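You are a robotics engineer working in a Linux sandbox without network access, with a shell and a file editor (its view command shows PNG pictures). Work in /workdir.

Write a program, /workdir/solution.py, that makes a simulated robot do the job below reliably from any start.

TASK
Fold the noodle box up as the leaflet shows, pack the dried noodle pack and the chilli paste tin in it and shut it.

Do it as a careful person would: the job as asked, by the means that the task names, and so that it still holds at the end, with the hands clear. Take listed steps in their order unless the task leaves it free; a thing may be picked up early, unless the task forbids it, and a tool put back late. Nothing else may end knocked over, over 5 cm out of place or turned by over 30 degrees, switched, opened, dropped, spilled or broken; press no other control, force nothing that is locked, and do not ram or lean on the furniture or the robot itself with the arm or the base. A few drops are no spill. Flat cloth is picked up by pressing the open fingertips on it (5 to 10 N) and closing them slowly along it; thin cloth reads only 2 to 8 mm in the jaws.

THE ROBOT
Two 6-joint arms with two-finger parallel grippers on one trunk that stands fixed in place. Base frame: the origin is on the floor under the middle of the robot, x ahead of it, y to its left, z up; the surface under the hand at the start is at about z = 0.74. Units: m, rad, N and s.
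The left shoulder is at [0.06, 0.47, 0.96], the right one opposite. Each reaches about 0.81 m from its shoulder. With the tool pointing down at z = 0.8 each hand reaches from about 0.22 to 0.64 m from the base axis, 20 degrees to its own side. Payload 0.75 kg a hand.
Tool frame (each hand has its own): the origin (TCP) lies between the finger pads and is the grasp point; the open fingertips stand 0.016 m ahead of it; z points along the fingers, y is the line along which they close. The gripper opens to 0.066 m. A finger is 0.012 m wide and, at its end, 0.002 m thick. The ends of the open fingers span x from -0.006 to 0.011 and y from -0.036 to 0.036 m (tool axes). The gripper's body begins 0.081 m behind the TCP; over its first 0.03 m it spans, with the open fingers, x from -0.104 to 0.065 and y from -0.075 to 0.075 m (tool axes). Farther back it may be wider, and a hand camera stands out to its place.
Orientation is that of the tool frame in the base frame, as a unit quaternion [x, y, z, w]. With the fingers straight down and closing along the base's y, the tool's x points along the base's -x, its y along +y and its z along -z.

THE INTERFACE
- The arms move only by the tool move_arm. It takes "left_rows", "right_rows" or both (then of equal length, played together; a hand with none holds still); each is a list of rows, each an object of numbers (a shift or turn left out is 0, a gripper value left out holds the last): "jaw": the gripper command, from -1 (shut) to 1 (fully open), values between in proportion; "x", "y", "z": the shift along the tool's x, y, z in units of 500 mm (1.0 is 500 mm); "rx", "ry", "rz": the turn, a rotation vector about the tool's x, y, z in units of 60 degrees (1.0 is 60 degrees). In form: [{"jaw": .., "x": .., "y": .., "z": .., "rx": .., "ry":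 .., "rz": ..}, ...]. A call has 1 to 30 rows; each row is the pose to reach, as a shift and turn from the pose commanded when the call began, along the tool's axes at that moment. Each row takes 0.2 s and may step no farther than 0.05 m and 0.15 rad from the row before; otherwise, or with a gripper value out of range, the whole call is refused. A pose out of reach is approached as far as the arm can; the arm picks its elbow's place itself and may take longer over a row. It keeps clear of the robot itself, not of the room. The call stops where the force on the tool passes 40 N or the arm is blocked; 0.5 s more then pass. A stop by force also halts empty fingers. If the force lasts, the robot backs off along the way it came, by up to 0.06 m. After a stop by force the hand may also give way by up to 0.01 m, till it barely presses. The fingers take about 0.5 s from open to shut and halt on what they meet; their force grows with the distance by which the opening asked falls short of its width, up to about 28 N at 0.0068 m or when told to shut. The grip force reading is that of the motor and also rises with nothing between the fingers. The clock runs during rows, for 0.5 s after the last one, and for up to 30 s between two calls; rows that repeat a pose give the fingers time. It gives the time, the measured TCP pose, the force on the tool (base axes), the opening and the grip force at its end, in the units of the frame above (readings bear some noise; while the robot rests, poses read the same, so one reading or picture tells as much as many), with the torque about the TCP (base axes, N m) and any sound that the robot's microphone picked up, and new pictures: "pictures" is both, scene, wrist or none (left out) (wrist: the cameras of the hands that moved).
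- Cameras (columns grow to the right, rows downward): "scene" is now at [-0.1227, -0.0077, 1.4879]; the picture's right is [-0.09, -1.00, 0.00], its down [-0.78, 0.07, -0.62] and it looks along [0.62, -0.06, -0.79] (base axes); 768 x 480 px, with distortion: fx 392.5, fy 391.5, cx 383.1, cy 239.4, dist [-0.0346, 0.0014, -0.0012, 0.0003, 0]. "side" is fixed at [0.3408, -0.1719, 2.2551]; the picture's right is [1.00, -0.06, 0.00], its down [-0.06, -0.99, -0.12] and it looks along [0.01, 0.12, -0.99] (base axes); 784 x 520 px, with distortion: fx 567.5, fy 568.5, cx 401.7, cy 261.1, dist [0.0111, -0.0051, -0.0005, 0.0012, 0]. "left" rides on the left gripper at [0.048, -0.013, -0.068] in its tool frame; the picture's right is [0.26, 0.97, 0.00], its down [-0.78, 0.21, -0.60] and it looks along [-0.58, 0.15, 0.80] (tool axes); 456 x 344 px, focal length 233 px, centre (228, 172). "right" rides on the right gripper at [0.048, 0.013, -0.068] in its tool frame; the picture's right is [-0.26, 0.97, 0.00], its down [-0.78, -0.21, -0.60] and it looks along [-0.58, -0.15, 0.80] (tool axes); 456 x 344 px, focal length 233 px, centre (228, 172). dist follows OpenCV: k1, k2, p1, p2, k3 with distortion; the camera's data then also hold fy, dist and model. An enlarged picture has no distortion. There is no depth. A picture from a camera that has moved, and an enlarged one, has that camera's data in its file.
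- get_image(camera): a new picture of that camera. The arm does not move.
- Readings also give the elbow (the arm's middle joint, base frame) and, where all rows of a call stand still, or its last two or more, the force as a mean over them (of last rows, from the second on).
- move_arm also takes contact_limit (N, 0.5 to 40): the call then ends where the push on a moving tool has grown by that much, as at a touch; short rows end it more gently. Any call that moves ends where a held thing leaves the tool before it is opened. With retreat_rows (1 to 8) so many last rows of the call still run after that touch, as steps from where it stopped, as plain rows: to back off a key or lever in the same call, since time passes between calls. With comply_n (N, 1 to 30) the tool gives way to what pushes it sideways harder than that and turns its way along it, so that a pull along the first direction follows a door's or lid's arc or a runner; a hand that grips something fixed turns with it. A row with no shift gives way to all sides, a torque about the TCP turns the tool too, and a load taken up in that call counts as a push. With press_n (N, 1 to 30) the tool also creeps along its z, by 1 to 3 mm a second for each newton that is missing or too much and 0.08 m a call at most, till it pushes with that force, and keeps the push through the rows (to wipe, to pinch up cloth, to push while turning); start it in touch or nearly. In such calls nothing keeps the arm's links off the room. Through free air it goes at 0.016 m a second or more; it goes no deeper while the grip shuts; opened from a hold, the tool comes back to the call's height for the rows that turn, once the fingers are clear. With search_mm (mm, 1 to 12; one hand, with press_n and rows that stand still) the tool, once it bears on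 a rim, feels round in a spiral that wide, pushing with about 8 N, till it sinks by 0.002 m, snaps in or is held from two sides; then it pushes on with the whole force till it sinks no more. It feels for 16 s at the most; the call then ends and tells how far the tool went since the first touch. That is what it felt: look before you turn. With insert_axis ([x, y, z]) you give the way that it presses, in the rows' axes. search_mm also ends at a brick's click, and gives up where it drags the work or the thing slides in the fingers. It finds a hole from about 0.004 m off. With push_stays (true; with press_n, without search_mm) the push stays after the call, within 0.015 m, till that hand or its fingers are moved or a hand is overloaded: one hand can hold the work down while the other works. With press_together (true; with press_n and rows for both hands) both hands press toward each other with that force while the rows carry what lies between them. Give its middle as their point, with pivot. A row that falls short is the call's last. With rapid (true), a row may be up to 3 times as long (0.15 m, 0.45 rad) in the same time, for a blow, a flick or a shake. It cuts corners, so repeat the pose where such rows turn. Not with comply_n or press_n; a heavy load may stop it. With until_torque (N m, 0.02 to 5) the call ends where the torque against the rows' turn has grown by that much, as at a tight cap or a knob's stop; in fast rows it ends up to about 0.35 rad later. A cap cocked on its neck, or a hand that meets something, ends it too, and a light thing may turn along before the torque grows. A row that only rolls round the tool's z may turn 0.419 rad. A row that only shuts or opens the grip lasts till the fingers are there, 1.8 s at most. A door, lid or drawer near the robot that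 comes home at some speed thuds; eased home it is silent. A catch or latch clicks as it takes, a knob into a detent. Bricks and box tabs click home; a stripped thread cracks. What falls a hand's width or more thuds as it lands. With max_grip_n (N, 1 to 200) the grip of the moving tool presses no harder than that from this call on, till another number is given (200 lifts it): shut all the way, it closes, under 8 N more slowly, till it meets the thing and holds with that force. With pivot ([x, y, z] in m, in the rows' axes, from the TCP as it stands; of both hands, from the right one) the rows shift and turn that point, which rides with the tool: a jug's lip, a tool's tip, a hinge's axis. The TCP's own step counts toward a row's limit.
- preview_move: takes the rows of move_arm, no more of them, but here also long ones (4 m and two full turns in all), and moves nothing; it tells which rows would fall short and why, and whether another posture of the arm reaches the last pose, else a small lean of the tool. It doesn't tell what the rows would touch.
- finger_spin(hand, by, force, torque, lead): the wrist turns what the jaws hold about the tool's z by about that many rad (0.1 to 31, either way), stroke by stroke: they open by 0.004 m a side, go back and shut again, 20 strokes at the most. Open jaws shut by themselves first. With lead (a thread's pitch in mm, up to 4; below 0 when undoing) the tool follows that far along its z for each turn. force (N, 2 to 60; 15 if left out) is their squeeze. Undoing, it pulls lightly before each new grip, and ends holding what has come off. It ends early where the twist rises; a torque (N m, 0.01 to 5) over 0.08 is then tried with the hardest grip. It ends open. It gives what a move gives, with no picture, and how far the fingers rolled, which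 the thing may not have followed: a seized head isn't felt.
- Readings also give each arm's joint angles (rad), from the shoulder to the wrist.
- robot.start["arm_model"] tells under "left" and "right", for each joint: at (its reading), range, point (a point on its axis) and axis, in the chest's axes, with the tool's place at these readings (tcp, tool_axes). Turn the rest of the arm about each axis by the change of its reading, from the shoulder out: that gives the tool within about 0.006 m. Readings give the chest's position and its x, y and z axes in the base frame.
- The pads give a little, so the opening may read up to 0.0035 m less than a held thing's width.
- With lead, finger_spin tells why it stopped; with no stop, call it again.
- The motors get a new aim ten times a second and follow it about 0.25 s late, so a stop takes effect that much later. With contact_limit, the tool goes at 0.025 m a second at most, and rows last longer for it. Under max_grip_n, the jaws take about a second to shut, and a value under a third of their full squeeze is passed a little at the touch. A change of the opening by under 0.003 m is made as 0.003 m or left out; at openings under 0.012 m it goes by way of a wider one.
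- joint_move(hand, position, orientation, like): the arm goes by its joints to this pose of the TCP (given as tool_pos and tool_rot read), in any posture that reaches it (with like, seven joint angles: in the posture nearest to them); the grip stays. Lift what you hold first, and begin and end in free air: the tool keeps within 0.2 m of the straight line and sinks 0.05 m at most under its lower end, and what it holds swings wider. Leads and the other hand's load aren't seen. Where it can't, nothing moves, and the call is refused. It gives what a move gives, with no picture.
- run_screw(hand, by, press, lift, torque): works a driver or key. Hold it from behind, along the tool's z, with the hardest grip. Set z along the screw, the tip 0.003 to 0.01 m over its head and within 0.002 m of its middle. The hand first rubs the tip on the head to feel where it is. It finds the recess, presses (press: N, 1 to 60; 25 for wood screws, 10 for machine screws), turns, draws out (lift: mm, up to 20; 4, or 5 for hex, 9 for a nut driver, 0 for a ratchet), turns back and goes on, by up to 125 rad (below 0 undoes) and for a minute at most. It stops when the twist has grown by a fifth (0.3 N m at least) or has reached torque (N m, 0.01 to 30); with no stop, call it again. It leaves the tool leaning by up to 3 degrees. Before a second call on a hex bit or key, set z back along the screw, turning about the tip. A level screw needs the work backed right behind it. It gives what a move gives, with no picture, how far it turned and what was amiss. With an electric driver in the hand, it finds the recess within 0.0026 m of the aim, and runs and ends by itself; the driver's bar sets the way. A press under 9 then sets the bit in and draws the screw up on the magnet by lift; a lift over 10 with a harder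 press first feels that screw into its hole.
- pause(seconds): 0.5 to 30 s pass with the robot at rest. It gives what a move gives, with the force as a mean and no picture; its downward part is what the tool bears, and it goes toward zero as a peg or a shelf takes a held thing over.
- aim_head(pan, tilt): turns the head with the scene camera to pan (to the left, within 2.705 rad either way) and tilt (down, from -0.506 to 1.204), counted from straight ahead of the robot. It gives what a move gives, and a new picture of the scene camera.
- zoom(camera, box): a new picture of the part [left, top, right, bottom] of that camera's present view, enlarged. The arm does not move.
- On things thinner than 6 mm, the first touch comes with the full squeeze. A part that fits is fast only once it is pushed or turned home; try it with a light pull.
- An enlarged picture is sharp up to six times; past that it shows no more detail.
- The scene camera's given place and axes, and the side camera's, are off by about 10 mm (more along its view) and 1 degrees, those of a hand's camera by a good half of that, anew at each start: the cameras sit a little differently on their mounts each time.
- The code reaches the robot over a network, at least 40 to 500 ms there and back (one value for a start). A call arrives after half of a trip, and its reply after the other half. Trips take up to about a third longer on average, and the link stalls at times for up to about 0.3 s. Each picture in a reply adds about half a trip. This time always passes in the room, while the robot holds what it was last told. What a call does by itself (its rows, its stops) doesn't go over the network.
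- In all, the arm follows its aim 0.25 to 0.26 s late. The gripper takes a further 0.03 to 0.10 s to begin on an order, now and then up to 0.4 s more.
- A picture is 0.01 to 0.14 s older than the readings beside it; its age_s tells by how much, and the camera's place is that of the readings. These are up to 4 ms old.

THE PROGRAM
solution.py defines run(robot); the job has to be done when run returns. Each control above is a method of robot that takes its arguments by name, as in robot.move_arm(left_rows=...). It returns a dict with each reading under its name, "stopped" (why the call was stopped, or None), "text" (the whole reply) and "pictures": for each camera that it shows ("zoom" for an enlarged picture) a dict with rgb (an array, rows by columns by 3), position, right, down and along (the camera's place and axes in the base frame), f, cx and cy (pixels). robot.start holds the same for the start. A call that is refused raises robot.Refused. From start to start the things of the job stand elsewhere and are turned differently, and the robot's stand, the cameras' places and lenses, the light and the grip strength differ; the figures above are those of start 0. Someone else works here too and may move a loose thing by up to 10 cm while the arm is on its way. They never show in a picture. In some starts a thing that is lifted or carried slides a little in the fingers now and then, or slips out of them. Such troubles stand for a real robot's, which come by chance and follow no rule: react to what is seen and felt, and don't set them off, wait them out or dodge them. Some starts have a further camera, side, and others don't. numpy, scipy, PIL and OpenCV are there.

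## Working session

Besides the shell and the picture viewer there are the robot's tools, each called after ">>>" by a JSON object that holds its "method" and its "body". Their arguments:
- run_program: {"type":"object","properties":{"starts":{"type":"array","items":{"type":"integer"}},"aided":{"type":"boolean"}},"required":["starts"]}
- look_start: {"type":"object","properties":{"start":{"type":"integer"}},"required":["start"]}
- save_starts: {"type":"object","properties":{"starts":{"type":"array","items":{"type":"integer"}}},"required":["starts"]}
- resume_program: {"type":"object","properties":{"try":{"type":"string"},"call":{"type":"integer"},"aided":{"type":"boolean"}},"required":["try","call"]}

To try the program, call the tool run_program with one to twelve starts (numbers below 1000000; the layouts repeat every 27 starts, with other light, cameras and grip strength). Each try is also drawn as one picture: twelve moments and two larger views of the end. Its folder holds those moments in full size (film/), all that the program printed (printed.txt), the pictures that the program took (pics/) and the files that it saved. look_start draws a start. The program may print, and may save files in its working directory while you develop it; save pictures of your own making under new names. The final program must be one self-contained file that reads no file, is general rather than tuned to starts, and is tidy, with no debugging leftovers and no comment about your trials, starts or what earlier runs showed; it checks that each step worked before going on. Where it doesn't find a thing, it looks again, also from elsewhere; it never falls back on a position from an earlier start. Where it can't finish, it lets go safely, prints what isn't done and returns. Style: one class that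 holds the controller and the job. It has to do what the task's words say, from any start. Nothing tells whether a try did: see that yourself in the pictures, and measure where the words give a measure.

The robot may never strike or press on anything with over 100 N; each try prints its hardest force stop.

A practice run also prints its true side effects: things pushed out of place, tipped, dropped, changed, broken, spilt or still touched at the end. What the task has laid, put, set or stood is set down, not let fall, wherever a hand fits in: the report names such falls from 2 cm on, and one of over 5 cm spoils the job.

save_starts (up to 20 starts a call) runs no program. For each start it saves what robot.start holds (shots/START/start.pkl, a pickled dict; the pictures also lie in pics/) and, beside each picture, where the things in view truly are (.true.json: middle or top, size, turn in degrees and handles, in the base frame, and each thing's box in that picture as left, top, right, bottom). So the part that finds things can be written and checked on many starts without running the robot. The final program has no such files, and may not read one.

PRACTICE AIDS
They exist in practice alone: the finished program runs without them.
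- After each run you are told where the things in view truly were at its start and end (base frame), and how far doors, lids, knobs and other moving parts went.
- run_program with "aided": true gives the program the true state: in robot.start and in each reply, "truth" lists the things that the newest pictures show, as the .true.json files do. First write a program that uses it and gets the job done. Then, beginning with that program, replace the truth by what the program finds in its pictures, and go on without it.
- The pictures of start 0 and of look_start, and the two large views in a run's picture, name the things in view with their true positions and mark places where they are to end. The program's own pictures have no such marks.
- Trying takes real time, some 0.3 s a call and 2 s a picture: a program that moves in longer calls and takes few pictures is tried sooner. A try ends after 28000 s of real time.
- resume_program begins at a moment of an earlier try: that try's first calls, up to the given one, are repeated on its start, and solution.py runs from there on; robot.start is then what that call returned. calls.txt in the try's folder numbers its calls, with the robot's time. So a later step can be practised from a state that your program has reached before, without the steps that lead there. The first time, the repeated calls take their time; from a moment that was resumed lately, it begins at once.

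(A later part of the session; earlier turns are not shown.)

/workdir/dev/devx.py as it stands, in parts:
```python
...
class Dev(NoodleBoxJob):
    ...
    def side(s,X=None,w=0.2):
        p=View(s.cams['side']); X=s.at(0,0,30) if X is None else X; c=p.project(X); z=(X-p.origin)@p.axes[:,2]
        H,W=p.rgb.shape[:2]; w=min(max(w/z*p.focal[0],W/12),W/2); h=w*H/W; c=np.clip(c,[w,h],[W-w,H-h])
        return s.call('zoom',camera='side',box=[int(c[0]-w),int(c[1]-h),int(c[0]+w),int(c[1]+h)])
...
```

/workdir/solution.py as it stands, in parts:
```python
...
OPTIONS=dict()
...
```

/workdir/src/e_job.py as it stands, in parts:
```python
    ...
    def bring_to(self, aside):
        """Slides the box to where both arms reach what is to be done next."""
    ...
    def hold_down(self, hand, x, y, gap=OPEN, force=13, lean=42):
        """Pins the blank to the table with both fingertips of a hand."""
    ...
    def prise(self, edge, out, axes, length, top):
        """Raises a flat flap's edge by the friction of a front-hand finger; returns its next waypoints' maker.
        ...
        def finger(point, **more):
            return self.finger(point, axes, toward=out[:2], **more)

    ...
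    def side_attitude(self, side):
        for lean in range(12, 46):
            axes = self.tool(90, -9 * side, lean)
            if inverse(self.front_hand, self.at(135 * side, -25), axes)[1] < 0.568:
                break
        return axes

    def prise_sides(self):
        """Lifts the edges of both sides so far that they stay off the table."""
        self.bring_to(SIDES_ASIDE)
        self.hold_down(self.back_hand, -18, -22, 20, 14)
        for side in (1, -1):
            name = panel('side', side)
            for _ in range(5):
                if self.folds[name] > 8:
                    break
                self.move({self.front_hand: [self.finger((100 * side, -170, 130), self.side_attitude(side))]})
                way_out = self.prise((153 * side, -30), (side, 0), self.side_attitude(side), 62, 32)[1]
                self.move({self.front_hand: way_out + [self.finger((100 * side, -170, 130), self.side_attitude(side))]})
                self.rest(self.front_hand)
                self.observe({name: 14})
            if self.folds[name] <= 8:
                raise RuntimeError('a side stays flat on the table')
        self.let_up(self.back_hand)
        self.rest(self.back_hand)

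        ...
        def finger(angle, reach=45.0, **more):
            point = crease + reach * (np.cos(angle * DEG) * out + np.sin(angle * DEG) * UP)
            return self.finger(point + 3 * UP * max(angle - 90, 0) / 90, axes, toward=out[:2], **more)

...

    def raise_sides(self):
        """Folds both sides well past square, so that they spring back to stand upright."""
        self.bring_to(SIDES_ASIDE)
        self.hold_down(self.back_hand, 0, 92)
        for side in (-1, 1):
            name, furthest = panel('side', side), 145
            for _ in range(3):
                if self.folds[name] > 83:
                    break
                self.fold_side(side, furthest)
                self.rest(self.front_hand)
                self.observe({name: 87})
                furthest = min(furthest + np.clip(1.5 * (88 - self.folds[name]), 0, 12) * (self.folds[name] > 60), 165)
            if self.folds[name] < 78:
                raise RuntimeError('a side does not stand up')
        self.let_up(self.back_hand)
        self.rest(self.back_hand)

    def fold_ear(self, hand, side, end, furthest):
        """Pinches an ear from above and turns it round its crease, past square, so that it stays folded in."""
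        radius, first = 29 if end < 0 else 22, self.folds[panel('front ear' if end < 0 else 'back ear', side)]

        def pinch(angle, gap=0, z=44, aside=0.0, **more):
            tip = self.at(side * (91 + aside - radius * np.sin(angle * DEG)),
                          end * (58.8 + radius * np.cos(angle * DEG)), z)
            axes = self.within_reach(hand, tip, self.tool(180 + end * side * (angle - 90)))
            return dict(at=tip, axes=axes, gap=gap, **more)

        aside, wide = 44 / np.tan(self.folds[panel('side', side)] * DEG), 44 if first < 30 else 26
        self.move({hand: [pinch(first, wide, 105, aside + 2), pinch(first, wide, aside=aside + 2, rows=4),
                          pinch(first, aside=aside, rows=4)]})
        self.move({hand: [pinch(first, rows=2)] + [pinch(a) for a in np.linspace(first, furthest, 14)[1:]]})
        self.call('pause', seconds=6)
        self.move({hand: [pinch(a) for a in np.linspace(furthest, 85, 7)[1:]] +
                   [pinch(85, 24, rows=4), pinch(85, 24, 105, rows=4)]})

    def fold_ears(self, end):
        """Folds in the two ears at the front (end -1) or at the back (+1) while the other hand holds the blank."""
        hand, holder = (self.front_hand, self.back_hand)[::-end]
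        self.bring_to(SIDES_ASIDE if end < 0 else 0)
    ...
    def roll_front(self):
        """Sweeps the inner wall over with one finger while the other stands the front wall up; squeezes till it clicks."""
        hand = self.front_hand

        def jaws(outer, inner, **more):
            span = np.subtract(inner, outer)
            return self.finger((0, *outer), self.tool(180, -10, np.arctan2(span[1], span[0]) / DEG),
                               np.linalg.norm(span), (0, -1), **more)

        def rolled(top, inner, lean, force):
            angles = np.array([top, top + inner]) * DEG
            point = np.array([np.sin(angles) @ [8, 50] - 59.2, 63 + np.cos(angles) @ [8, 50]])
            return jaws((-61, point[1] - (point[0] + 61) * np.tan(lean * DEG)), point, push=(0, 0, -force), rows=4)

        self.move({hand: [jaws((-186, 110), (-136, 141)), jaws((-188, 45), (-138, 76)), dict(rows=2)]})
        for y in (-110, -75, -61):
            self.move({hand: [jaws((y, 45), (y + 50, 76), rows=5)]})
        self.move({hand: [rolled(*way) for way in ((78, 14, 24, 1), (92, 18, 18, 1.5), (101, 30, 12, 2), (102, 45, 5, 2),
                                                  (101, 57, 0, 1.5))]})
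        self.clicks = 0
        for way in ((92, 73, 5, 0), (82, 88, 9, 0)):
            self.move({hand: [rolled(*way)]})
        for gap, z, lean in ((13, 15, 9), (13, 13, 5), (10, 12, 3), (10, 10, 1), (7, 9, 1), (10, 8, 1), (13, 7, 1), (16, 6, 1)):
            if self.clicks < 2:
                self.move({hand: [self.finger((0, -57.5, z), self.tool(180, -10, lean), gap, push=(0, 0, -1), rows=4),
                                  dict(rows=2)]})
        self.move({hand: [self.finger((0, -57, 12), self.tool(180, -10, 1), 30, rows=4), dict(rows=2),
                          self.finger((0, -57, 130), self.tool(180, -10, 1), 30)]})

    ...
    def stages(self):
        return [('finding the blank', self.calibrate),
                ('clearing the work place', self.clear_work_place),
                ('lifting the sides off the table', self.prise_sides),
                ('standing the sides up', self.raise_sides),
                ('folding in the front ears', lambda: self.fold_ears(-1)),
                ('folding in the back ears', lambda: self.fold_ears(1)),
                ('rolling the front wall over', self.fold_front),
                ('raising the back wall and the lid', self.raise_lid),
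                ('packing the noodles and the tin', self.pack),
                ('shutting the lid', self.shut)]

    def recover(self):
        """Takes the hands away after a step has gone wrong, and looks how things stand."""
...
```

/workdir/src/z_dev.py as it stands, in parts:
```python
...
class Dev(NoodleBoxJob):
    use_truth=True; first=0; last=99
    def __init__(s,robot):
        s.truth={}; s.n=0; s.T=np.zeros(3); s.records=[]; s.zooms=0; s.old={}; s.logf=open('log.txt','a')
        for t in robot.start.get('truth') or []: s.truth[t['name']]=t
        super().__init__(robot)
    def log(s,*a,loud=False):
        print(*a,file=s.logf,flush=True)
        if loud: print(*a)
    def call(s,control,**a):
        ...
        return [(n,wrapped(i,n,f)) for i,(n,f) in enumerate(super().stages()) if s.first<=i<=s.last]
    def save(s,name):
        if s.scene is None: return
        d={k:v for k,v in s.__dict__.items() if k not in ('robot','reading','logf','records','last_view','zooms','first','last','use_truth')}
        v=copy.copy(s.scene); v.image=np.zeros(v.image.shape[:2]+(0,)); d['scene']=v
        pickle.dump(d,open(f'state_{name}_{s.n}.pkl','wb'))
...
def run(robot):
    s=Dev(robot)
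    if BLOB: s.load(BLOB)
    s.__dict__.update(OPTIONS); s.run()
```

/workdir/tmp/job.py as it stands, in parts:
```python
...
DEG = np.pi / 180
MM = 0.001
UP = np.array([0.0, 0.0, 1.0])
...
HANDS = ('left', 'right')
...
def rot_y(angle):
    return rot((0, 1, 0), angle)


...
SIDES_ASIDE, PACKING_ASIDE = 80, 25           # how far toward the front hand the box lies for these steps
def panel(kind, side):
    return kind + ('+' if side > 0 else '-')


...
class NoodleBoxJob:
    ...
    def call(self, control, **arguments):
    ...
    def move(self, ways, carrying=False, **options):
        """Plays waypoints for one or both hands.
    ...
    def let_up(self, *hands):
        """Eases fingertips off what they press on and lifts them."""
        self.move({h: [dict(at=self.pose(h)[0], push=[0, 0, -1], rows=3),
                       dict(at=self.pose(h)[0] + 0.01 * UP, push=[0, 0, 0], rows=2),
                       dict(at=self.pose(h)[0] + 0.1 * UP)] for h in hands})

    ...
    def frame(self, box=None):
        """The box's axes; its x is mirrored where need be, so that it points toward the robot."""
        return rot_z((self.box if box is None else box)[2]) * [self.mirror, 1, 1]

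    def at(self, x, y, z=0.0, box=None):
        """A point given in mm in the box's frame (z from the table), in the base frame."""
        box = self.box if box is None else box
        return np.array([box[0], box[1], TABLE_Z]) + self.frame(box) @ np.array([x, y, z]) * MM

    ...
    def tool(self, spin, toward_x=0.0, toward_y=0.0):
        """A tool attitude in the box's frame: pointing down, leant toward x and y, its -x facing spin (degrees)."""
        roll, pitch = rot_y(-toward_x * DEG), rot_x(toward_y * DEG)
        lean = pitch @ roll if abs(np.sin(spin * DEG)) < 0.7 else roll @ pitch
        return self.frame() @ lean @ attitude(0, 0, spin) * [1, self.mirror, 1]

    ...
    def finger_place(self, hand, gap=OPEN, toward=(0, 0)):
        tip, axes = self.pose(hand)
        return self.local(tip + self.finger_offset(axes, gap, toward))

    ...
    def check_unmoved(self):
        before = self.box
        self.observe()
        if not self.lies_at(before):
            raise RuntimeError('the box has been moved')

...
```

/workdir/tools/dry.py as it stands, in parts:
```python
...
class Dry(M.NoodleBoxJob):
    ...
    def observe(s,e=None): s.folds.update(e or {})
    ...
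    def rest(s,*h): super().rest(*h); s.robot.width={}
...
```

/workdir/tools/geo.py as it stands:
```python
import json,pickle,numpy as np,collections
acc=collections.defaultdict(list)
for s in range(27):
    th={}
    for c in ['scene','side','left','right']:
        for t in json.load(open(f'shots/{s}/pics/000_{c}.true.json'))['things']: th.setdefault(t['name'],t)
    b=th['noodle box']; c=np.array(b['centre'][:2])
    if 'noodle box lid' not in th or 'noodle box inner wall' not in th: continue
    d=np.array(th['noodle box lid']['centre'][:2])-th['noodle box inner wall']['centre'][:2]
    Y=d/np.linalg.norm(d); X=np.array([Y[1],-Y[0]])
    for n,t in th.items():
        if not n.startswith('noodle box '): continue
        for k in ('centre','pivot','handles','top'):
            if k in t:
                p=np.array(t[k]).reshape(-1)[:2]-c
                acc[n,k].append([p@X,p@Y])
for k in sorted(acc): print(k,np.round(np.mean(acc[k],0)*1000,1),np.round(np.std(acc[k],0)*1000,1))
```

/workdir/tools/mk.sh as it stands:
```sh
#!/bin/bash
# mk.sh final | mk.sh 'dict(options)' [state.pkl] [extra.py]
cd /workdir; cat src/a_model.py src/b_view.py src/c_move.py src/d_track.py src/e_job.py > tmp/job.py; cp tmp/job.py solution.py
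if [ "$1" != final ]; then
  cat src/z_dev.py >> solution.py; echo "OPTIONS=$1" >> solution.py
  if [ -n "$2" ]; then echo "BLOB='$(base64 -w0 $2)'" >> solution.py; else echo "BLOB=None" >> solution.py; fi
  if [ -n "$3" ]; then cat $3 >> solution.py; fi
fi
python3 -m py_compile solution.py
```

```bash
cd /workdir; for s in 44 36; do echo "== $s"; grep -E "roll_front|TXT|OBS fold_front" runs/053_start$s/log.txt | sed -E 's/roll_front:[0-9]+ //; s/ F [0-9]+ [0-9]+$//' | cut -c1-120 | grep -A13 -m1 -B0 "FW=4[0-9]("; done; grep -n -i "finger\|pad" dev/geo.py | head; ls dev tools; ls runs/053_start44/*.pkl
```

```text
== 44
[438] OBS fold_front:1036 0.0s err 0.0 0.0 0.0 FW=43(43) WT=40(40) IW=4(4) moved 2 
[439] l -3 -162 62.7 e 3 1 1 g59 |box 0 0 0.0 
[440] l -7 -86 66.3 e -2 -0 5 g59 |box 0 0 0.0 FW=72 WT=58 IW=8
[441] l -7 -52 64.3 e -1 -2 3 g59 |box 0 0 0.0 F-=92 F+=93 FW=90
[442] l -7 -39 64.9 e -1 -2 4 g59 |box 0 0 0.0 WT=63 IW=10
[443] l -8 -48 18.9 e -2 -1 3 g27 |box 0 0 -0.3 S-=90 S+=90 F-=90 F+=90 WT=102 IW=56
   TXT 444 stopped in row 4 (left hand): the held thing left the tool; the commanded pose is now the measured one
[445] l -7 -50 18.1 e -2 -1 4 g22 |box -1 0 -0.3 FW=88 WT=98 IW=66
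[446] l -7 -52 17.8 e -2 -0 3 g20 |box -1 0 -0.4 FW=86 IW=70
[447] l -7 -54 18.1 e -1 4 2 g17 |box -1 0 -0.3 WT=91 IW=79
[448] l -7 -55 18.1 e -1 3 4 g15 |box -1 0 -0.3 WT=87 IW=86
   TXT 449 stopped in row 4 (left hand): the held thing left the tool; the commanded pose is now the measured one
[450] l -5 -60 9.6 e 1 -2 -3 g10 |box -1 0 -0.3 S+=89 WT=80 IW=104
[451] l -5 -59 7.7 e 1 -2 -3 g10 |box -1 0 -0.3 
== 36
[286] OBS fold_front:1036 0.0s err 0.0 0.0 0.0 FW=44(44) WT=37(37) IW=5(5) moved 1 
[287] l -4 -164 60.8 e 1 -1 -1 g59 |box 0 0 0.0 
[288] l -8 -86 64.3 e -2 -1 3 g59 |box 0 0 0.0 FW=74 WT=56 IW=8
[289] l -8 -52 63.7 e -2 -2 2 g59 |box 0 0 0.0 F-=93 F+=93 FW=91 WT=58 IW=9
[290] l -8 -38 63.8 e -3 -2 3 g59 |box 0 0 0.0 WT=63
[291] l -8 -47 17.6 e -3 -0 1 g28 |box -1 1 -0.3 S-=90 S+=90 F-=91 F+=90 WT=102 IW=55
[292] l -8 -50 16.8 e -3 -0 2 g23 |box -1 1 -0.3 FW=89 WT=98 IW=65
[293] l -8 -52 17.0 e -3 -0 3 g19 |box -1 1 -0.4 FW=86 WT=96 IW=72
[294] l -8 -55 17.6 e -2 3 2 g15 |box -1 1 -0.3 WT=86 IW=87
   TXT 295 stopped in row 6 (left hand): the held thing left the tool; the commanded pose is now the measured one
[296] l -7 -57 17.3 e -1 1 3 g13 |box 0 0 0.3 WT=84 IW=92
   TXT 297 stopped in row 4 (left hand): the held thing left the tool; the commanded pose is now the measured one
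[298] l -4 -59 9.9 e 1 -1 -3 g10 |box -1 0 0.3 S-=88 S+=89 F-=89 WT=80 IW=102
[299] l -5 -59 7.5 e 1 -2 -3 g10 |box -1 0 0.3 
14:def finger(k): return Part('finger',np.vstack([bx((-3,8),(0,2*k),[0]),bx((-22,20),(8*k,25*k),[-57]),bx((-28,28),(8*k,26*k),[-70]),bx((-20,20),(8*k,26*k),[-92])]))
15:F={1:finger(1),-1:finger(-1)}
35:def low(As): return min(((A[0].v@A[2].T+A[1])[:,2].min()-TABLE_Z,A[0].name) for A in As if A[0].name!='finger')
dev:
core.py
devx.py
fold.py
geo.py
kin.py
lib.py
src_051

tools:
an1.py
an2.py
cal.py
calan.py
calan2.py
calan3.py
caltest.py
dry.py
genposes.py
geo.py
gripview.py
mk.sh
ov.py
plans.py
pnp.py
recs.py
rect.py
sheet.py
t_search.py
runs/053_start44/records.pkl
runs/053_start44/state_1_82.pkl
runs/053_start44/state_2_100.pkl
runs/053_start44/state_2_195.pkl
runs/053_start44/state_2_269.pkl
runs/053_start44/state_3_341.pkl
runs/053_start44/state_4_364.pkl
runs/053_start44/state_5_383.pkl
runs/053_start44/state_6_410.pkl
runs/053_start44/state_7_460.pkl
runs/053_start44/state_7_498.pkl
runs/053_start44/state_7_507.pkl
runs/053_start44/state_7_516.pkl
```

```bash
cd /workdir; cp -r src dev/src_053; python3 - <<'E'
import re
p='src/e_job.py'; s=open(p).read()
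a=s.index("    def prise_sides(self):"); b=s.index("    def raise_sides(self):")
new='''    def side_finger(self, side, angle, reach=45.0, **more):
        """A waypoint for the front hand's outer finger, at an angle and a reach from the crease of a side."""
        point = (side * (91 + reach * np.cos(angle * DEG)), -30, 1 + reach * np.sin(angle * DEG) + max(angle - 90, 0) / 30)
        return self.finger(point, self.side_attitude(side), toward=(side, 0), **more)

    def meet_side(self, side):
        """Brings a finger down outside a side; returns the waypoints that carry the side up to 60 degrees."""
        angle = self.folds[panel('side', side)]
        first = 5 if angle < 45 else angle - 20
        entry = self.side_finger(side, 4, 76) if angle < 45 else self.side_finger(side, first)
        self.move({self.front_hand: [dict(entry, at=entry['at'] + 0.09 * UP), entry, dict(rows=2)]})
        return [self.side_finger(side, a, np.interp(a, (5, 60), (50, 45)), rows=2) for a in np.arange(first, 61, 11)]

    def bend_side(self, side, way):
        """Carries a side part of the way up and holds it there until its crease has taken a set."""
        self.move({self.front_hand: way + [dict(rows=2)]})
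        self.call('pause', seconds=4)
        self.move({self.front_hand: [self.side_finger(side, 45, 60, rows=3), self.side_finger(side, 42, 90, rows=2),
                                     self.side_finger(side, 64, 140)]})
        self.let_up(self.back_hand)
        self.rest(*HANDS)
        self.observe({panel('side', side): 33})

    def lift_near_side(self):
        """Prises up the edge of the side that faces the robot, so far that it stays off the table."""
        self.bring_to(SIDES_ASIDE)
        self.hold_down(self.back_hand, -18, -22, 20, 14)
        clear = self.finger((100, -170, 130), self.side_attitude(1))
        for _ in range(5):
            self.move({self.front_hand: [clear]})
            self.move({self.front_hand: self.prise((153, -30), (1, 0), self.side_attitude(1), 62, 32)[1] + [clear]})
            self.rest(self.front_hand)
            self.observe({'side+': 13})
            if self.folds['side+'] > 7:
                break
        self.let_up(self.back_hand)

    def lift_far_side(self):
        """Presses the bent near side flat again, which tips the blank and lets a finger under the far side."""
        self.bring_to(SIDES_ASIDE)
        hand, axes = self.back_hand, self.tool(270, 0, -42)
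        self.move({hand: [self.finger((110, 35, 100), axes, 0)]})
        self.check_unmoved()
        way = self.meet_side(-1)
        self.move({hand: [self.finger((110, 35, 25), axes, 0), self.finger((112, 35, 2), axes, 0, push=(0, 0, -4), rows=6),
                          dict(push=[0, 0, -10], rows=3, ease=0), dict(rows=2)]})
        self.bend_side(-1, way)

    def lift_sides(self):
        """Lifts the edges of both sides so far that they stay off the table."""
        for _ in range(6):
            if self.folds['side+'] <= 7:
                self.lift_near_side()
            elif self.folds['side-'] > 7:
                return
            elif self.folds['side+'] < 26:
                self.hold_down(self.back_hand, 0, 92)
                self.bend_side(1, self.meet_side(1))
            else:
                self.lift_far_side()
        raise RuntimeError('a side stays flat on the table')

    def fold_side(self, side, furthest):
        """Gets a finger under a lifted side, carries it round its crease to an angle, waits and follows it back."""
        hand, aim = self.front_hand, furthest - 8
        over = [self.side_finger(side, a, rows=2) for a in np.linspace(72, aim, 6)]
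        self.move({hand: self.meet_side(side) + over + [dict(rows=2)]})
        for _ in range(4):
            x, _, z = self.finger_place(hand, toward=(side, 0))
            short = furthest - np.arctan2(z - 1, side * x - 91) / DEG
            if short < 2.5:
                break
            aim += min(0.8 * short, 12)
            self.move({hand: [self.side_finger(side, aim, rows=3), dict(rows=2)]})
        self.call('pause', seconds=10)
        self.move({hand: over[::-1] + [self.side_finger(side, 70, 100)]})

'''
s=s[:a]+new+s[b:]
s=s.replace("self.prise_sides)","self.lift_sides)")
a=s.index("        self.clicks = 0\n        for way in ((92, 73"); b=s.index("        self.move({hand: [self.finger((0, -57, 12)")
s=s[:a]+'''        self.call('pause', seconds=6)
        self.clicks = 0
        for gap, z in ((23, 17), (19, 16), (16, 15), (13, 13), (10, 10), (9, 8), (8, 6), (13, 9), (10, 7), (0, 6)):
            if self.clicks < 2:
                self.move({hand: [self.finger((0, -62, z), self.tool(180, -10, 0), gap, (0, -1), push=(0, 3, -2), rows=4),
                                  dict(rows=2)]})
'''+s[b:]
open(p,'w').write(s)
E
ls runs/053_start48/*.pkl runs/053_start28/*.pkl runs/053_start36/*.pkl runs/053_start49/*.pkl | xargs -n1 echo | grep -E "state_(2|6)_"; tools/mk.sh 'dict(first=2,last=3)' runs/053_start48/state_2_98.pkl; cat tools/dry.py | head -40
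```

```text
runs/053_start28/state_2_193.pkl
runs/053_start28/state_2_267.pkl
runs/053_start28/state_2_349.pkl
runs/053_start28/state_2_98.pkl
runs/053_start36/state_2_110.pkl
runs/053_start36/state_6_258.pkl
runs/053_start48/state_2_193.pkl
runs/053_start48/state_2_267.pkl
runs/053_start48/state_2_341.pkl
runs/053_start48/state_2_98.pkl
runs/053_start49/state_2_98.pkl
runs/053_start49/state_6_221.pkl
"""dry.py layout... : plays tmp/job.py on an ideal robot and reports reach and clearance."""
import traceback,sys,pickle,json,glob,importlib.util; sys.path.insert(0,'/workdir/dev')
from geo import *
sp=importlib.util.spec_from_file_location('sol','/workdir/tmp/job.py'); M=importlib.util.module_from_spec(sp); sp.loader.exec_module(M)
FAST='-f' in sys.argv
class Fake:
    class Refused(Exception): pass
    def __init__(s):
        s.P={h:M.NoodleBoxJob.rest_pose(h) for h in HANDS}; s.jaw={h:1 for h in HANDS}; s.n=0; s.width={}; s.start=s.rep(); s.last=''; s.rows=0
    def rep(s):
        r={'stopped':None,'text':'heard: click' if s.n%2 else '','clock':0}
        for h,(t,R) in s.P.items():
            r[h+'_tool_pos']=t-R@TIP; r[h+'_tool_rot']=Rotation.from_matrix(R).as_quat(); r[h+'_contact_force']=np.zeros(3); r[h+'_grip_width']=max((s.jaw[h]+1)*0.033,s.width.get(h,0)); r[h+'_grasp_force']=0
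        return r
    def check(s,moving):
        o={}
        for h in moving:
            l=limits(h,*s.P[h])
            if l: o[h]=(0,' '.join(l))
        if FAST: return o
        A={h:arm(h,*s.P[h],s.jaw[h]) for h in HANDS}; g=gap(A['left'],A['right'])
        if g[0]<0.012: o['arms']=(g[0],f'{g[0]*1000:.0f} {g[1]}/{g[2]}')
        J=s.job; F=J.folds if J.mirror>0 else {k.translate(str.maketrans('+-','-+')):v for k,v in J.folds.items()}
        Bx=[b for b in boxparts(J.box,F)]
        tag=[f.name for f in traceback.extract_stack() if f.filename.endswith('job.py')]
        for h in moving:
            p=plate(A[h]); w=low(A[h])
            if p[0]<0.010: o[h+' plate']=(p[0],f'{p[0]*1000:.0f} {p[1]}')
            if w[0]<0.005: o[h+' table']=(w[0],f'{w[0]*1000:.0f} {w[1]}')
            g=gap(A[h] if 'rest' in tag or s.P[h][0][2]>0.815 else A[h][2:],Bx)
            if g[0]<0.006: o[h+' box']=(g[0],f'{g[0]*1000:.0f} {g[1]}/{g[2]}')
        return o
    def move_arm(s,left_rows=None,right_rows=None,**k):
        s.n+=1; S=dict(s.P); R={'left':left_rows,'right':right_rows}; W={}
        for i in range(len(left_rows or right_rows)):
            s.rows+=1
            for h,rows in R.items():
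                if rows:
                    r=rows[i]; t,A=S[h]; B=A@from_vector(np.array([r['rx'],r['ry'],r['rz']])*60*DEG)
                    s.P[h]=(t-A@TIP+A@[r['x'],r['y'],r['z']]*0.5+B@TIP,B); s.jaw[h]=r['jaw']
```

>>> {"method": "resume_program", "body": {"try": "053_start48", "call": 98, "aided": true}}

```text
start 48: the program ran to its end; ended at 1225 s after 449 calls; force stops 0; side effects: none; picture: runs/054_start48/film.png
truly, at the start (base frame, m): noodle box middle [0.478, 0.015, 0.741], turned 175.0 degrees; dried noodle pack middle [0.516, 0.361, 0.749], turned -13.0 degrees; noodle box inside top [0.477, 0.012, 0.742], turned 175.0 degrees; chilli paste tin middle [0.478, -0.355, 0.748], turned -119.0 degrees; noodle box right back ear middle [0.342, -0.047, 0.741], turned to 0.0 degrees (shut 90.0, open 0.0); noodle box lid middle [0.46, -0.168, 0.741], turned to 0.0 degrees (shut 90.0, open 0.0); noodle box back wall middle [0.469, -0.078, 0.741], turned to -0.0 degrees (shut 90.0, open 0.0); noodle box right side middle [0.356, 0.027, 0.741], turned to 0.0 degrees (shut 90.0, open 0.0); noodle box lid tongue middle [0.454, -0.239, 0.741], turned to 0.0 degrees (shut 90.0, open 0.0); noodle box right front ear middle [0.364, 0.112, 0.741], turned to -0.0 degrees (shut 90.0, open 0.0); noodle box front wall middle [0.486, 0.107, 0.741], turned to -0.0 degrees (shut 90.0, open 0.0); noodle box left back ear middle [0.599, -0.071, 0.741], turned to 0.0 degrees (shut 90.0, open 0.0); noodle box left side middle [0.599, 0.004, 0.741], turned to 0.0 degrees (shut 90.0, open 0.0); noodle box wall top middle [0.489, 0.142, 0.741], turned to -0.0 degrees (shut 90.0, open 0.0); noodle box inner wall middle [0.493, 0.176, 0.741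], turned to -0.0 degrees (shut 90.0, open 0.0); noodle box left front ear middle [0.607, 0.09, 0.741], turned to -0.0 degrees (shut 90.0, open 0.0)
truly, at the end (base frame, m): noodle box middle [0.406, 0.078, 0.741], turned -175.0 degrees; dried noodle pack middle [0.516, 0.361, 0.749], turned -13.0 degrees; noodle box inside top [0.406, 0.075, 0.742], turned -175.0 degrees; chilli paste tin middle [0.419, -0.439, 0.748], turned -134.0 degrees; noodle box inner wall middle [0.392, 0.239, 0.741], turned to -0.1 degrees (shut 90.0, open 0.0); noodle box wall top middle [0.395, 0.204, 0.741], turned to 0.6 degrees (shut 90.0, open 0.0); noodle box lid tongue middle [0.428, -0.176, 0.742], turned to 0.7 degrees (shut 90.0, open 0.0); noodle box front wall middle [0.398, 0.17, 0.741], turned to -0.0 degrees (shut 90.0, open 0.0); noodle box right front ear middle [0.278, 0.153, 0.738], turned to 0.1 degrees (shut 90.0, open 0.0); noodle box left front ear middle [0.52, 0.174, 0.741], turned to 0.2 degrees (shut 90.0, open 0.0); noodle box lid middle [0.422, -0.106, 0.741], turned to 0.3 degrees (shut 90.0, open 0.0)
truly, parts that move: noodle box right back ear turns from 90 (shut) to 0 (open) degrees: 0 at the start, 0 to 0 on the way, -0 at the end; noodle box lid turns from 90 (shut) to 0 (open) degrees: 0 at the start, -0.2 to 0.4 on the way, 0.3 at the end; noodle box back wall turns from 90 (shut) to 0 (open) degrees: -0 at the start, -1 to 0.3 on the way, -0.1 at the end; noodle box right side turns from 90 (shut) to 0 (open) degrees: 0 at the start, -34.5 to 63.3 on the way, -5.4 at the end; noodle box lid tongue turns from 90 (shut) to 0 (open) degrees: 0 at the start, 0 to 0.7 on the way, 0.7 at the end; noodle box right front ear turns from 90 (shut) to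 0 (open) degrees: -0 at the start, -0 to 0.1 on the way, 0.1 at the end; noodle box front wall turns from 90 (shut) to 0 (open) degrees: -0 at the start, -0.4 to 0.9 on the way, -0 at the end; noodle box left back ear turns from 90 (shut) to 0 (open) degrees: 0 at the start, 0 to 1.3 on the way, 0.8 at the end
While lifting the sides off the table: a side stays flat on the table
While lifting the sides off the table: a side stays flat on the table
While lifting the sides off the table: a side stays flat on the table
While lifting the sides off the table: a side stays flat on the table
Not done: lifting the sides off the table, standing the sides up
```

```bash
cd /workdir; cut -c1-130 runs/054_start48/log.txt | sed -n 26,75p
```

```text
[123] rest:523 l 102 -342 259.5 e 1 -2 -0 g66 |box -1 1 -0.6  F 5 17
[124] OBS lift_near_side:895 0.0s err 0.0 0.0 0.0 S+=12(12) moved 1 
[125] let_up:527 r -16 -27 106.8 e -0 -0 1 g20 |box 0 0 0.3  F 5 6
[126] hold_down:815 r -2 87 100.4 e -2 -1 -3 g66 |box 0 0 0.3  F 5 11
[127] OBS check_unmoved:727 0.0s err 0.0 0.0 0.0  moved 0 
[128] hold_down:817 r -2 88 6.4 e -2 0 1 g66 |box 0 -1 -0.3  F 3 14
[129] hold_down:818 r -1 89 6.1 e 0 0 -0 g66 |box 0 -1 0.0  F 3 17
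[130] OBS check_unmoved:727 0.0s err 0.0 0.0 0.0  moved 1 
[131] meet_side:873 l 134 -26 11.4 e -1 -1 -1 g66 |box 0 0 0.0  F 4 17
[132] bend_side:878 l 84 -23 46.0 e 3 2 -0 g66 |box -1 1 -0.3 S+=61 F 7 17
[134] bend_side:880 l 120 -26 133.3 e -0 -1 0 g66 |box -1 1 -0.3 S+=33 B-=1.3 F 5 16
[135] let_up:527 r -1 90 107.7 e 1 0 2 g66 |box -1 1 -0.3  F 6 8
[136] rest:523 l 106 -337 260.6 e 2 2 1 g66 r 88 501 264.0 e -1 0 4 g66 |box -1 1 -0.3  F 6 5
[137] OBS bend_side:884 0.0s err 0.0 0.0 0.0 S+=33(33) moved 1 
[138] lift_far_side:904 r 111 30 107.8 e 1 -1 4 g0 |box 0 0 0.0  F 4 8
[139] OBS check_unmoved:727 0.0s err 0.0 0.0 0.0  moved 0 
[140] meet_side:873 l -135 -27 17.9 e -1 -0 3 g66 |box 0 0 0.0  F 10 6
[141] lift_far_side:907 r 118 34 -5.9 e 6 3 -12 g0 |box 4 -1 0.9 tilt 4 S+=-31 F 10 4
[142] bend_side:878 l -96 -41 53.0 e -15 -15 4 g66 |box 17 -5 4.8 tilt 14 S+=-24 F 16 4
[144] bend_side:880 l -118 -24 133.8 e 2 2 -2 g66 |box 18 -5 5.0 tilt 20 S-=-1.4 S+=-19 F 8 4
[145] let_up:527 r 118 35 93.8 e -0 -1 2 g0 |box 12 -4 4.4 S-=0.3 S+=-4.5 F 10 4
[146] rest:523 l 109 -340 260.8 e 2 -0 1 g66 r 89 502 258.5 e 1 2 -2 g0 |box 12 -4 4.4  F 7 6
[147] OBS bend_side:884 0.0s err 0.0 0.0 0.0 S-=0(0) moved 13 
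[148] lift_far_side:904 r 113 34 106.8 e 3 3 3 g0 |box 0 0 0.0  F 6 9
[149] OBS check_unmoved:727 0.0s err 0.0 0.0 0.0  moved 0 
[150] meet_side:873 l -134 -25 15.0 e 0 1 1 g66 |box 0 0 0.0  F 15 6
[151] lift_far_side:907 r 117 37 -7.4 e 5 6 -13 g0 |box 2 -1 0.9 tilt 5 S+=-25 F 12 6
[152] bend_side:878 l -82 -26 47.3 e -1 -0 -1 g66 |box 22 2 4.5 tilt 19 S-=-1.2 S+=-16 F 14 4
[154] bend_side:880 l -121 -25 130.8 e -1 -0 -4 g66 |box 23 2 4.4 tilt 23 S+=-11 F 5 5
[155] let_up:527 r 120 37 96.0 e 2 1 4 g0 |box 15 1 3.7 S-=0.4 S+=-4.7 F 5 5
[156] rest:523 l 69 -343 260.2 e 1 -1 0 g66 r 116 498 260.3 e 1 1 0 g0 |box 15 1 3.7  F 7 7
[157] OBS bend_side:884 0.0s err 0.0 0.0 0.0 S-=0(0) moved 15 
[158] drag_blank:768 l 1 -117 91.8 e 1 -2 2 g0 r 43 166 90.4 e 3 1 0 g0 |box 0 0 0.0  F 9 9
[159] OBS check_unmoved:727 0.0s err 0.0 0.0 0.0  moved 0 
[160] drag_blank:770 l 4 -118 1.3 e 4 -3 -1 g0 r 42 166 1.5 e 2 1 -0 g0 |box 0 0 0.0  F 16 12
[161] OBS check_unmoved:727 0.0s err 0.0 0.0 0.0  moved 0 
[162] drag_blank:778 l -28 -114 1.3 e 4 1 0 g0 r 38 164 1.7 e -1 1 0 g0 |box -21 4 -5.4 S+=-3.4 F 14 10
[163] let_up:527 l 10 -117 96.9 e 1 -0 -4 g0 r 40 169 100.4 e -1 2 -1 g0 |box 2 1 1.5  F 5 4
[164] rest:523 l 97 -340 260.3 e 2 -0 0 g0 r 94 499 263.1 e -1 -1 3 g0 |box 2 1 1.5  F 4 4
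[165] OBS bring_to:748 0.0s err 0.0 0.0 0.0  moved 2 
[166] lift_far_side:904 r 111 31 108.3 e 1 -0 5 g0 |box 0 0 0.0  F 3 7
[167] OBS check_unmoved:727 0.0s err 0.0 0.0 0.0  moved 0 
[168] meet_side:873 l -137 -25 18.0 e -2 1 3 g66 |box 0 0 0.0  F 14 7
[169] lift_far_side:907 r 116 35 -5.5 e 4 4 -11 g0 |box 2 1 0.0 tilt 5 S+=-26 F 12 3
[170] bend_side:878 l -80 -25 48.6 e 1 1 -0 g66 |box 24 4 3.8 tilt 19 S-=-1.2 S+=-19 F 15 3
[172] bend_side:880 l -119 -26 133.8 e 1 0 -2 g66 |box 23 4 3.6 tilt 24 S+=-13 F 5 3
[173] let_up:527 r 119 34 96.7 e 0 -2 4 g0 |box 15 5 3.1 S-=0.7 S+=-4.7 F 4 4
[174] rest:523 l 85 -344 259.2 e 1 -1 -1 g66 r 109 497 259.8 e 2 1 -0 g0 |box 15 5 3.1  F 7 5
[175] OBS bend_side:884 0.0s err 0.0 0.0 0.0 S-=1(1) moved 16 
[176] drag_blank:768 l 18 -117 88.9 e -2 -2 -1 g0 r 41 165 89.6 e 1 0 -0 g0 |box 0 0 0.0  F 9 9
```

```bash
cd /workdir; python3 - <<'E'
p='src/e_job.py'; s=open(p).read()
a=s.index("    def bend_side(self, side, way):"); b=s.index("    def fold_side(self, side, furthest):")
new='''    def lift_near_side(self):
        """Prises up the edge of the side that faces the robot, so far that it stays off the table."""
        self.hold_down(self.back_hand, -18, -22, 20, 14)
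        clear = self.finger((100, -170, 130), self.side_attitude(1))
        for _ in range(5):
            self.move({self.front_hand: [clear]})
            self.move({self.front_hand: self.prise((153, -30), (1, 0), self.side_attitude(1), 62, 32)[1] + [clear]})
            self.rest(self.front_hand)
            self.observe({'side+': 13})
            if self.folds['side+'] > 7:
                break
        self.let_up(self.back_hand)

    def lift_far_side(self):
        """Leans the upright near side outward, which tips the blank and lets a finger under the far side."""
        front, back = self.front_hand, self.back_hand

        def pinch(angle, gap=0.0, z=14, force=0.0, **more):
            turn = self.frame() @ rot_y((90 - angle) * DEG) @ self.frame().T
            return dict(at=self.at(91, 10, 1) + turn @ UP * z * MM, axes=turn @ self.tool(270, 0, -30), gap=gap,
                        push=[0, 0, -force], **more)

        self.move({back: [pinch(88, 40, 110)]})
        self.check_unmoved()
        self.move({back: [pinch(88, 40, rows=5), dict(rows=2), pinch(88, rows=4)]})
        way = self.meet_side(-1)
        self.move({back: [pinch(50, force=2, rows=8), dict(rows=2)]})
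        self.move({front: [self.side_finger(-1, 5, 46, rows=6), dict(rows=2)]})
        self.move({back: [pinch(100, force=2, rows=10)]})
        self.move({front: way[2:] + [dict(rows=2)]})
        self.call('pause', seconds=4)
        self.move({front: [self.side_finger(-1, 45, 60, rows=3), self.side_finger(-1, 42, 90, rows=2),
                           self.side_finger(-1, 64, 140)]})
        self.move({back: [pinch(88, rows=3), pinch(88, 30, rows=4), pinch(88, 30, 110)]})
        self.rest(*HANDS)
        self.observe({'side-': 33, 'side+': 87})

'''
s=s[:a]+new+s[b:]
a=s.index("    def raise_sides(self):"); b=s.index("    def fold_ear(self")
s=s[:a]+'''    def raise_side(self, side):
        """Lifts a side off the table and folds it well past square, so that it springs back to stand upright."""
        name = panel('side', side)
        for _ in range(3):
            self.bring_to(SIDES_ASIDE)
            if self.folds[name] > 7:
                break
            self.lift_near_side() if side > 0 else self.lift_far_side()
        if self.folds[name] <= 7:
            raise RuntimeError('a side stays flat on the table')
        self.hold_down(self.back_hand, 0, 92)
        for side in (side, 1):
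            name, furthest = panel('side', side), 145
            for _ in range(3):
                if self.folds[name] > 83:
                    break
                self.fold_side(side, furthest)
                self.rest(self.front_hand)
                self.observe({name: 87})
                furthest = min(furthest + np.clip(1.5 * (88 - self.folds[name]), 0, 12) * (self.folds[name] > 60), 165)
            if self.folds[name] < 78:
                raise RuntimeError('a side does not stand up')
        self.let_up(self.back_hand)
        self.rest(self.back_hand)

'''+s[b:]
s=s.replace("""('lifting the sides off the table', self.lift_sides),
                ('standing the sides up', self.raise_sides),""","""('standing the near side up', lambda: self.raise_side(1)),
                ('standing the far side up', lambda: self.raise_side(-1)),""")
open(p,'w').write(s)
# development: stop at the first failure of a stage unless asked otherwise
p='src/z_dev.py'; s=open(p).read()
s=s.replace("use_truth=True; first=0; last=99","use_truth=True; first=0; last=99; once=False")
s=s.replace("    def save(s,name):","    def recover(s):\n        super().recover()\n        if s.once: raise KeyboardInterrupt\n    def save(s,name):")
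s=s.replace("s.__dict__.update(OPTIONS); s.run()","s.__dict__.update(OPTIONS)\n    with suppress(KeyboardInterrupt): s.run()")
s=s.replace("'first','last','use_truth')","'first','last','use_truth','once')")
open(p,'w').write(s)
E
tools/mk.sh 'dict(first=2,last=3,once=True)' runs/053_start48/state_2_98.pkl; sed -n 40,100p tools/dry.py
```

```text
                    s.P[h]=(t-A@TIP+A@[r['x'],r['y'],r['z']]*0.5+B@TIP,B); s.jaw[h]=r['jaw']
            for a,b in s.check([h for h in R if R[h]]).items():
                if a not in W or b[0]<=W[a][0]: W[a]=b
        t='; '.join(f'{a}: {b[1]}' for a,b in W.items())
        if t and t!=s.last: print('!!',s.n,[f'{f.name}:{f.lineno}' for f in traceback.extract_stack() if f.filename.endswith('job.py') and f.name not in('move','play','call','run','<lambda>')][-2:],t)
        s.last=t
        return s.rep()
    def joint_move(s,hand,position,orientation,like=None):
        s.n+=1; R=Rotation.from_quat(orientation).as_matrix(); s.P[hand]=(np.array(position)+R@TIP,R); return s.rep()
    def pause(s,**k): s.n+=1; s.rows+=k['seconds']*5; return s.rep()
M.SAG[:]=0; M.FRICTION[:]=0; M.STIFFNESS[:]=1e9; M.LIFT_LEAD=-1e-6
class Dry(M.NoodleBoxJob):
    def calibrate(s):
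        b=s.T['noodle box']; s.box=np.array([*b['centre'][:2],b['yaw']*DEG]); s.mirror=1 if np.cos(s.box[2])<0 else -1; s.front_hand,s.back_hand=HANDS[::s.mirror]; s.found_at=s.box[0]
        s.items={i.name:np.array([*s.T[i.name]['centre'][:2],s.T[i.name]['yaw']*DEG*(i is M.PACK)]) for i in (M.PACK,M.TIN)}; s.packed=set()
    def observe(s,e=None): s.folds.update(e or {})
    def find_item(s,i): return s.items[i.name]
    def spot_close(s,h,i,p): s.robot.width[h]=i.size[1]*MM; return p
    def is_packed(s,i): return i.name in s.packed
    def pick_up(s,h,i,p,g,rim):
        a,goal=super().pick_up(h,i,p,g,rim); s.items[i.name]=np.array(goal)
        print('   carry',i.name,h,'rim',rim,'lean %.0f'%(np.arccos(-a[2,2])/DEG),np.round(goal,2))
        if rim: s.packed.add(i.name)
        return a,goal
    def rest(s,*h): super().rest(*h); s.robot.width={}
    def fold_side(s,side,f): super().fold_side(side,f); s.folds[M.panel('side',side)]=87
    def roll_front(s): s.folds.update(front=89,top=90,inner=90); super().roll_front()
for n in [a for a in sys.argv[1:] if a[0]!='-']:
    print('== layout',n); R=Fake(); J=R.job=Dry(R); J.T={}
    for f in glob.glob(f'/workdir/shots/{n}/pics/*.true.json'):
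        for t in json.load(open(f))['things']: J.T[t['name']]=t
    J.run(); print('calls',R.n,'time',R.rows*0.2+R.n*0.7)
```

```bash
cd /workdir; time python3 tools/dry.py 21 0 2>&1 | grep -E "==|far_side|raise_side|calls|While" | cut -c1-200
```

```text
== layout 21
calls 197 time 666.9
== layout 0
!! 19 ['raise_side:935', 'lift_near_side:882'] right plate: 9 rail
!! 36 ['raise_side:935', 'lift_far_side:902'] left plate: 3 rail
!! 38 ['raise_side:935', 'lift_far_side:904'] left plate: 5 rail
calls 186 time 642.8
real	0m14.046s
user	0m13.970s
sys	0m0.132s
```

>>> {"method": "resume_program", "body": {"try": "053_start48", "call": 98, "aided": true}}

```text
start 48: the program ran to its end; ended at 350 s after 82 calls; force stops 0; side effects: none; picture: runs/055_start48/film.png
truly, at the start (base frame, m): noodle box middle [0.478, 0.015, 0.741], turned 175.0 degrees; dried noodle pack middle [0.516, 0.361, 0.749], turned -13.0 degrees; noodle box inside top [0.477, 0.012, 0.742], turned 175.0 degrees; chilli paste tin middle [0.478, -0.355, 0.748], turned -119.0 degrees; noodle box right back ear middle [0.342, -0.047, 0.741], turned to 0.0 degrees (shut 90.0, open 0.0); noodle box lid middle [0.46, -0.168, 0.741], turned to 0.0 degrees (shut 90.0, open 0.0); noodle box back wall middle [0.469, -0.078, 0.741], turned to -0.0 degrees (shut 90.0, open 0.0); noodle box right side middle [0.356, 0.027, 0.741], turned to 0.0 degrees (shut 90.0, open 0.0); noodle box lid tongue middle [0.454, -0.239, 0.741], turned to 0.0 degrees (shut 90.0, open 0.0); noodle box right front ear middle [0.364, 0.112, 0.741], turned to -0.0 degrees (shut 90.0, open 0.0); noodle box front wall middle [0.486, 0.107, 0.741], turned to -0.0 degrees (shut 90.0, open 0.0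); noodle box left back ear middle [0.599, -0.071, 0.741], turned to 0.0 degrees (shut 90.0, open 0.0); noodle box left side middle [0.599, 0.004, 0.741], turned to 0.0 degrees (shut 90.0, open 0.0); noodle box wall top middle [0.489, 0.142, 0.741], turned to -0.0 degrees (shut 90.0, open 0.0); noodle box inner wall middle [0.493, 0.176, 0.741], turned to -0.0 degrees (shut 90.0, open 0.0); noodle box left front ear middle [0.607, 0.09, 0.741], turned to -0.0 degrees (shut 90.0, open 0.0)
truly, at the end (base frame, m): noodle box middle [0.409, 0.095, 0.741], turned -172.0 degrees; dried noodle pack middle [0.516, 0.361, 0.749], turned -13.0 degrees; noodle box inside top [0.409, 0.092, 0.742], turned -172.0 degrees; chilli paste tin middle [0.419, -0.439, 0.748], turned -134.0 degrees; noodle box inner wall middle [0.386, 0.255, 0.741], turned to -0.1 degrees (shut 90.0, open 0.0); noodle box wall top middle [0.391, 0.221, 0.741], turned to 0.2 degrees (shut 90.0, open 0.0); noodle box right front ear middle [0.304, 0.167, 0.772], turned to -0.9 degrees (shut 90.0, open 0.0); noodle box front wall middle [0.396, 0.186, 0.741], turned to 0.0 degrees (shut 90.0, open 0.0); noodle box lid tongue middle [0.444, -0.158, 0.741], turned to 0.4 degrees (shut 90.0, open 0.0); noodle box left front ear middle [0.517, 0.197, 0.741], turned to 0.1 degrees (shut 90.0, open 0.0); noodle box right side middle [0.317, 0.082, 0.772], turned to 86.3 degrees (shut 90.0, open 0.0); noodle box lid middle [0.434, -0.088, 0.741], turned to 0.1 degrees (shut 90.0, open 0.0)
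truly, parts that move: noodle box right back ear turns from 90 (shut) to 0 (open) degrees: 0 at the start, 0 to 0 on the way, 0 at the end; noodle box lid turns from 90 (shut) to 0 (open) degrees: 0 at the start, -0.4 to 0.1 on the way, 0.1 at the end; noodle box back wall turns from 90 (shut) to 0 (open) degrees: -0 at the start, -0.3 to 3.2 on the way, -0.1 at the end; noodle box right side turns from 90 (shut) to 0 (open) degrees: 0 at the start, 0 to 145 on the way, 86.3 at the end; noodle box lid tongue turns from 90 (shut) to 0 (open) degrees: 0 at the start, 0 to 0.5 on the way, 0.4 at the end; noodle box right front ear turns from 90 (shut) to 0 (open) degrees: -0 at the start, -8.1 to -0 on the way, -0.9 at the end; noodle box front wall turns from 90 (shut) to 0 (open) degrees: -0 at the start, -0 to 0.6 on the way, 0 at the end; noodle box left back ear turns from 90 (shut) to 0 (open) degrees: 0 at the start, 0 to 0.6 on the way, 0.6 at the end
While standing the far side up: a side stays flat on the table
```

```bash
cd /workdir; grep -n -A22 "STAGE 3" runs/055_start48/log.txt | cut -c1-130; grep -E "lift_far_side:(90[4-9]|91)" runs/055_start48/log.txt | tail -16 | cut -c1-130; ls runs/055_start48/ runs/055_start48/film
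```

```text
43:[140] STAGE 3 standing the far side up
44-[141] lift_far_side:898 r 95 9 113.0 e 0 -1 2 g40 |box 0 0 0.3  F 3 10
45-[142] OBS check_unmoved:727 0.0s err 0.0 0.0 0.0  moved 0 
46-[143] lift_far_side:900 r 91 8 15.8 e -1 -2 1 g1 |box 0 0 -0.3 S+=88 F 3 5
47-[144] meet_side:873 l -135 -25 17.7 e 0 1 2 g66 |box 0 0 -0.6  F 16 6
48-[145] lift_far_side:902 r 102 8 15.2 e 2 -2 3 g1 |box 3 -6 2.8 tilt 3 S+=51 F-=1.3 BW=3.1 F 13 6
49-[146] lift_far_side:903 l -110 -33 14.0 e -6 -6 0 g66 |box 9 -10 4.1 tilt 3  F 19 5
50-[147] lift_far_side:904 r 99 4 18.5 e 10 -6 4 g1 |box 12 -9 2.5 tilt 3 S+=100 F 12 9
51-[148] lift_far_side:905 l -98 -38 56.3 e -16 -12 7 g66 |box 16 -12 5.1 tilt 10 S-=4.9 S+=110 BW=1.0 F 19 8
52-[150] lift_far_side:907 l -120 -28 133.3 e 0 -1 -2 g66 |box 12 -7 2.8 S-=0.8 S+=100 F 5 7
53-[151] lift_far_side:909 r 92 11 109.4 e -2 1 -1 g30 |box 2 1 0.0 S+=86 F 5 5
54-[152] rest:523 l 110 -342 259.4 e 1 -2 -1 g66 r 87 498 261.8 e 0 -2 2 g30 |box 2 1 0.0  F 4 4
55-[153] OBS lift_far_side:911 0.0s err 0.0 0.0 0.0 S-=1(1) S+=86(86) moved 2 
56-[154] lift_far_side:898 r 96 10 114.7 e 1 -0 4 g40 |box 0 0 0.0  F 3 9
57-[155] OBS check_unmoved:727 0.0s err 0.0 0.0 0.0  moved 0 
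58-[156] lift_far_side:900 r 90 8 18.1 e -2 -2 3 g1 |box -1 1 -0.3 S+=88 F 3 6
59-[157] meet_side:873 l -136 -26 16.9 e -1 0 2 g66 |box -2 1 -0.6  F 16 5
60-[158] lift_far_side:902 r 103 8 16.9 e 3 -2 5 g1 |box 2 -6 2.8 tilt 3 S+=50 BW=3.0 F 14 6
61-[159] lift_far_side:903 l -112 -32 14.6 e -7 -6 1 g66 |box 7 -9 3.8 tilt 3  F 19 4
62-[160] lift_far_side:904 r 98 3 20.4 e 9 -7 6 g1 |box 11 -9 2.5 tilt 3 S+=101 F 15 9
63-[161] lift_far_side:905 l -96 -37 53.2 e -14 -11 4 g66 |box 19 -12 5.1 tilt 12 S-=-0.7 S+=113 BW=0.1 F 16 9
64-[163] lift_far_side:907 l -121 -26 133.0 e -1 0 -3 g66 |box 19 -11 4.5 tilt 14 S+=115 F 4 8
65-[164] lift_far_side:909 r 95 11 114.2 e 0 1 3 g30 |box 1 1 0.3 S+=86 F 5 5
[147] lift_far_side:904 r 99 4 18.5 e 10 -6 4 g1 |box 12 -9 2.5 tilt 3 S+=100 F 12 9
[148] lift_far_side:905 l -98 -38 56.3 e -16 -12 7 g66 |box 16 -12 5.1 tilt 10 S-=4.9 S+=110 BW=1.0 F 19 8
[150] lift_far_side:907 l -120 -28 133.3 e 0 -1 -2 g66 |box 12 -7 2.8 S-=0.8 S+=100 F 5 7
[151] lift_far_side:909 r 92 11 109.4 e -2 1 -1 g30 |box 2 1 0.0 S+=86 F 5 5
[153] OBS lift_far_side:911 0.0s err 0.0 0.0 0.0 S-=1(1) S+=86(86) moved 2 
[160] lift_far_side:904 r 98 3 20.4 e 9 -7 6 g1 |box 11 -9 2.5 tilt 3 S+=101 F 15 9
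[161] lift_far_side:905 l -96 -37 53.2 e -14 -11 4 g66 |box 19 -12 5.1 tilt 12 S-=-0.7 S+=113 BW=0.1 F 16 9
[163] lift_far_side:907 l -121 -26 133.0 e -1 0 -3 g66 |box 19 -11 4.5 tilt 14 S+=115 F 4 8
[164] lift_far_side:909 r 95 11 114.2 e 0 1 3 g30 |box 1 1 0.3 S+=86 F 5 5
[166] OBS lift_far_side:911 0.0s err 0.0 0.0 0.0 S-=0(0) S+=86(86) moved 1 
[173] lift_far_side:904 r 98 2 20.5 e 9 -8 6 g1 |box 11 -11 2.5 tilt 2 S+=101 BW=1.3 F 19 10
[174] lift_far_side:905 l -95 -36 55.2 e -13 -10 6 g66 |box 21 -13 4.2 tilt 13 S+=114 F 18 8
[176] lift_far_side:907 l -120 -26 133.9 e 1 0 -2 g66 |box 21 -12 4.9 tilt 19 S+=120 F 5 9
[177] lift_far_side:909 r 94 11 109.9 e -1 1 -1 g30 |box 15 -18 8.9 S+=86 BW=-0.1 F 4 5
[179] OBS lift_far_side:911 0.0s err 0.0 0.0 0.0 S-=0(0) S+=86(86) moved 23 
runs/055_start48/:
calls.txt
film
film.png
log.txt
pics
printed.txt
records.pkl
solution.py
state_2_98.pkl
state_3_140.pkl

runs/055_start48/film:
00_134s.png
01_143s.png
02_161s.png
03_172s.png
04_195s.png
05_207s.png
06_240s.png
07_255s.png
08_284s.png
09_303s.png
10_340s.png
11_350s.png
```

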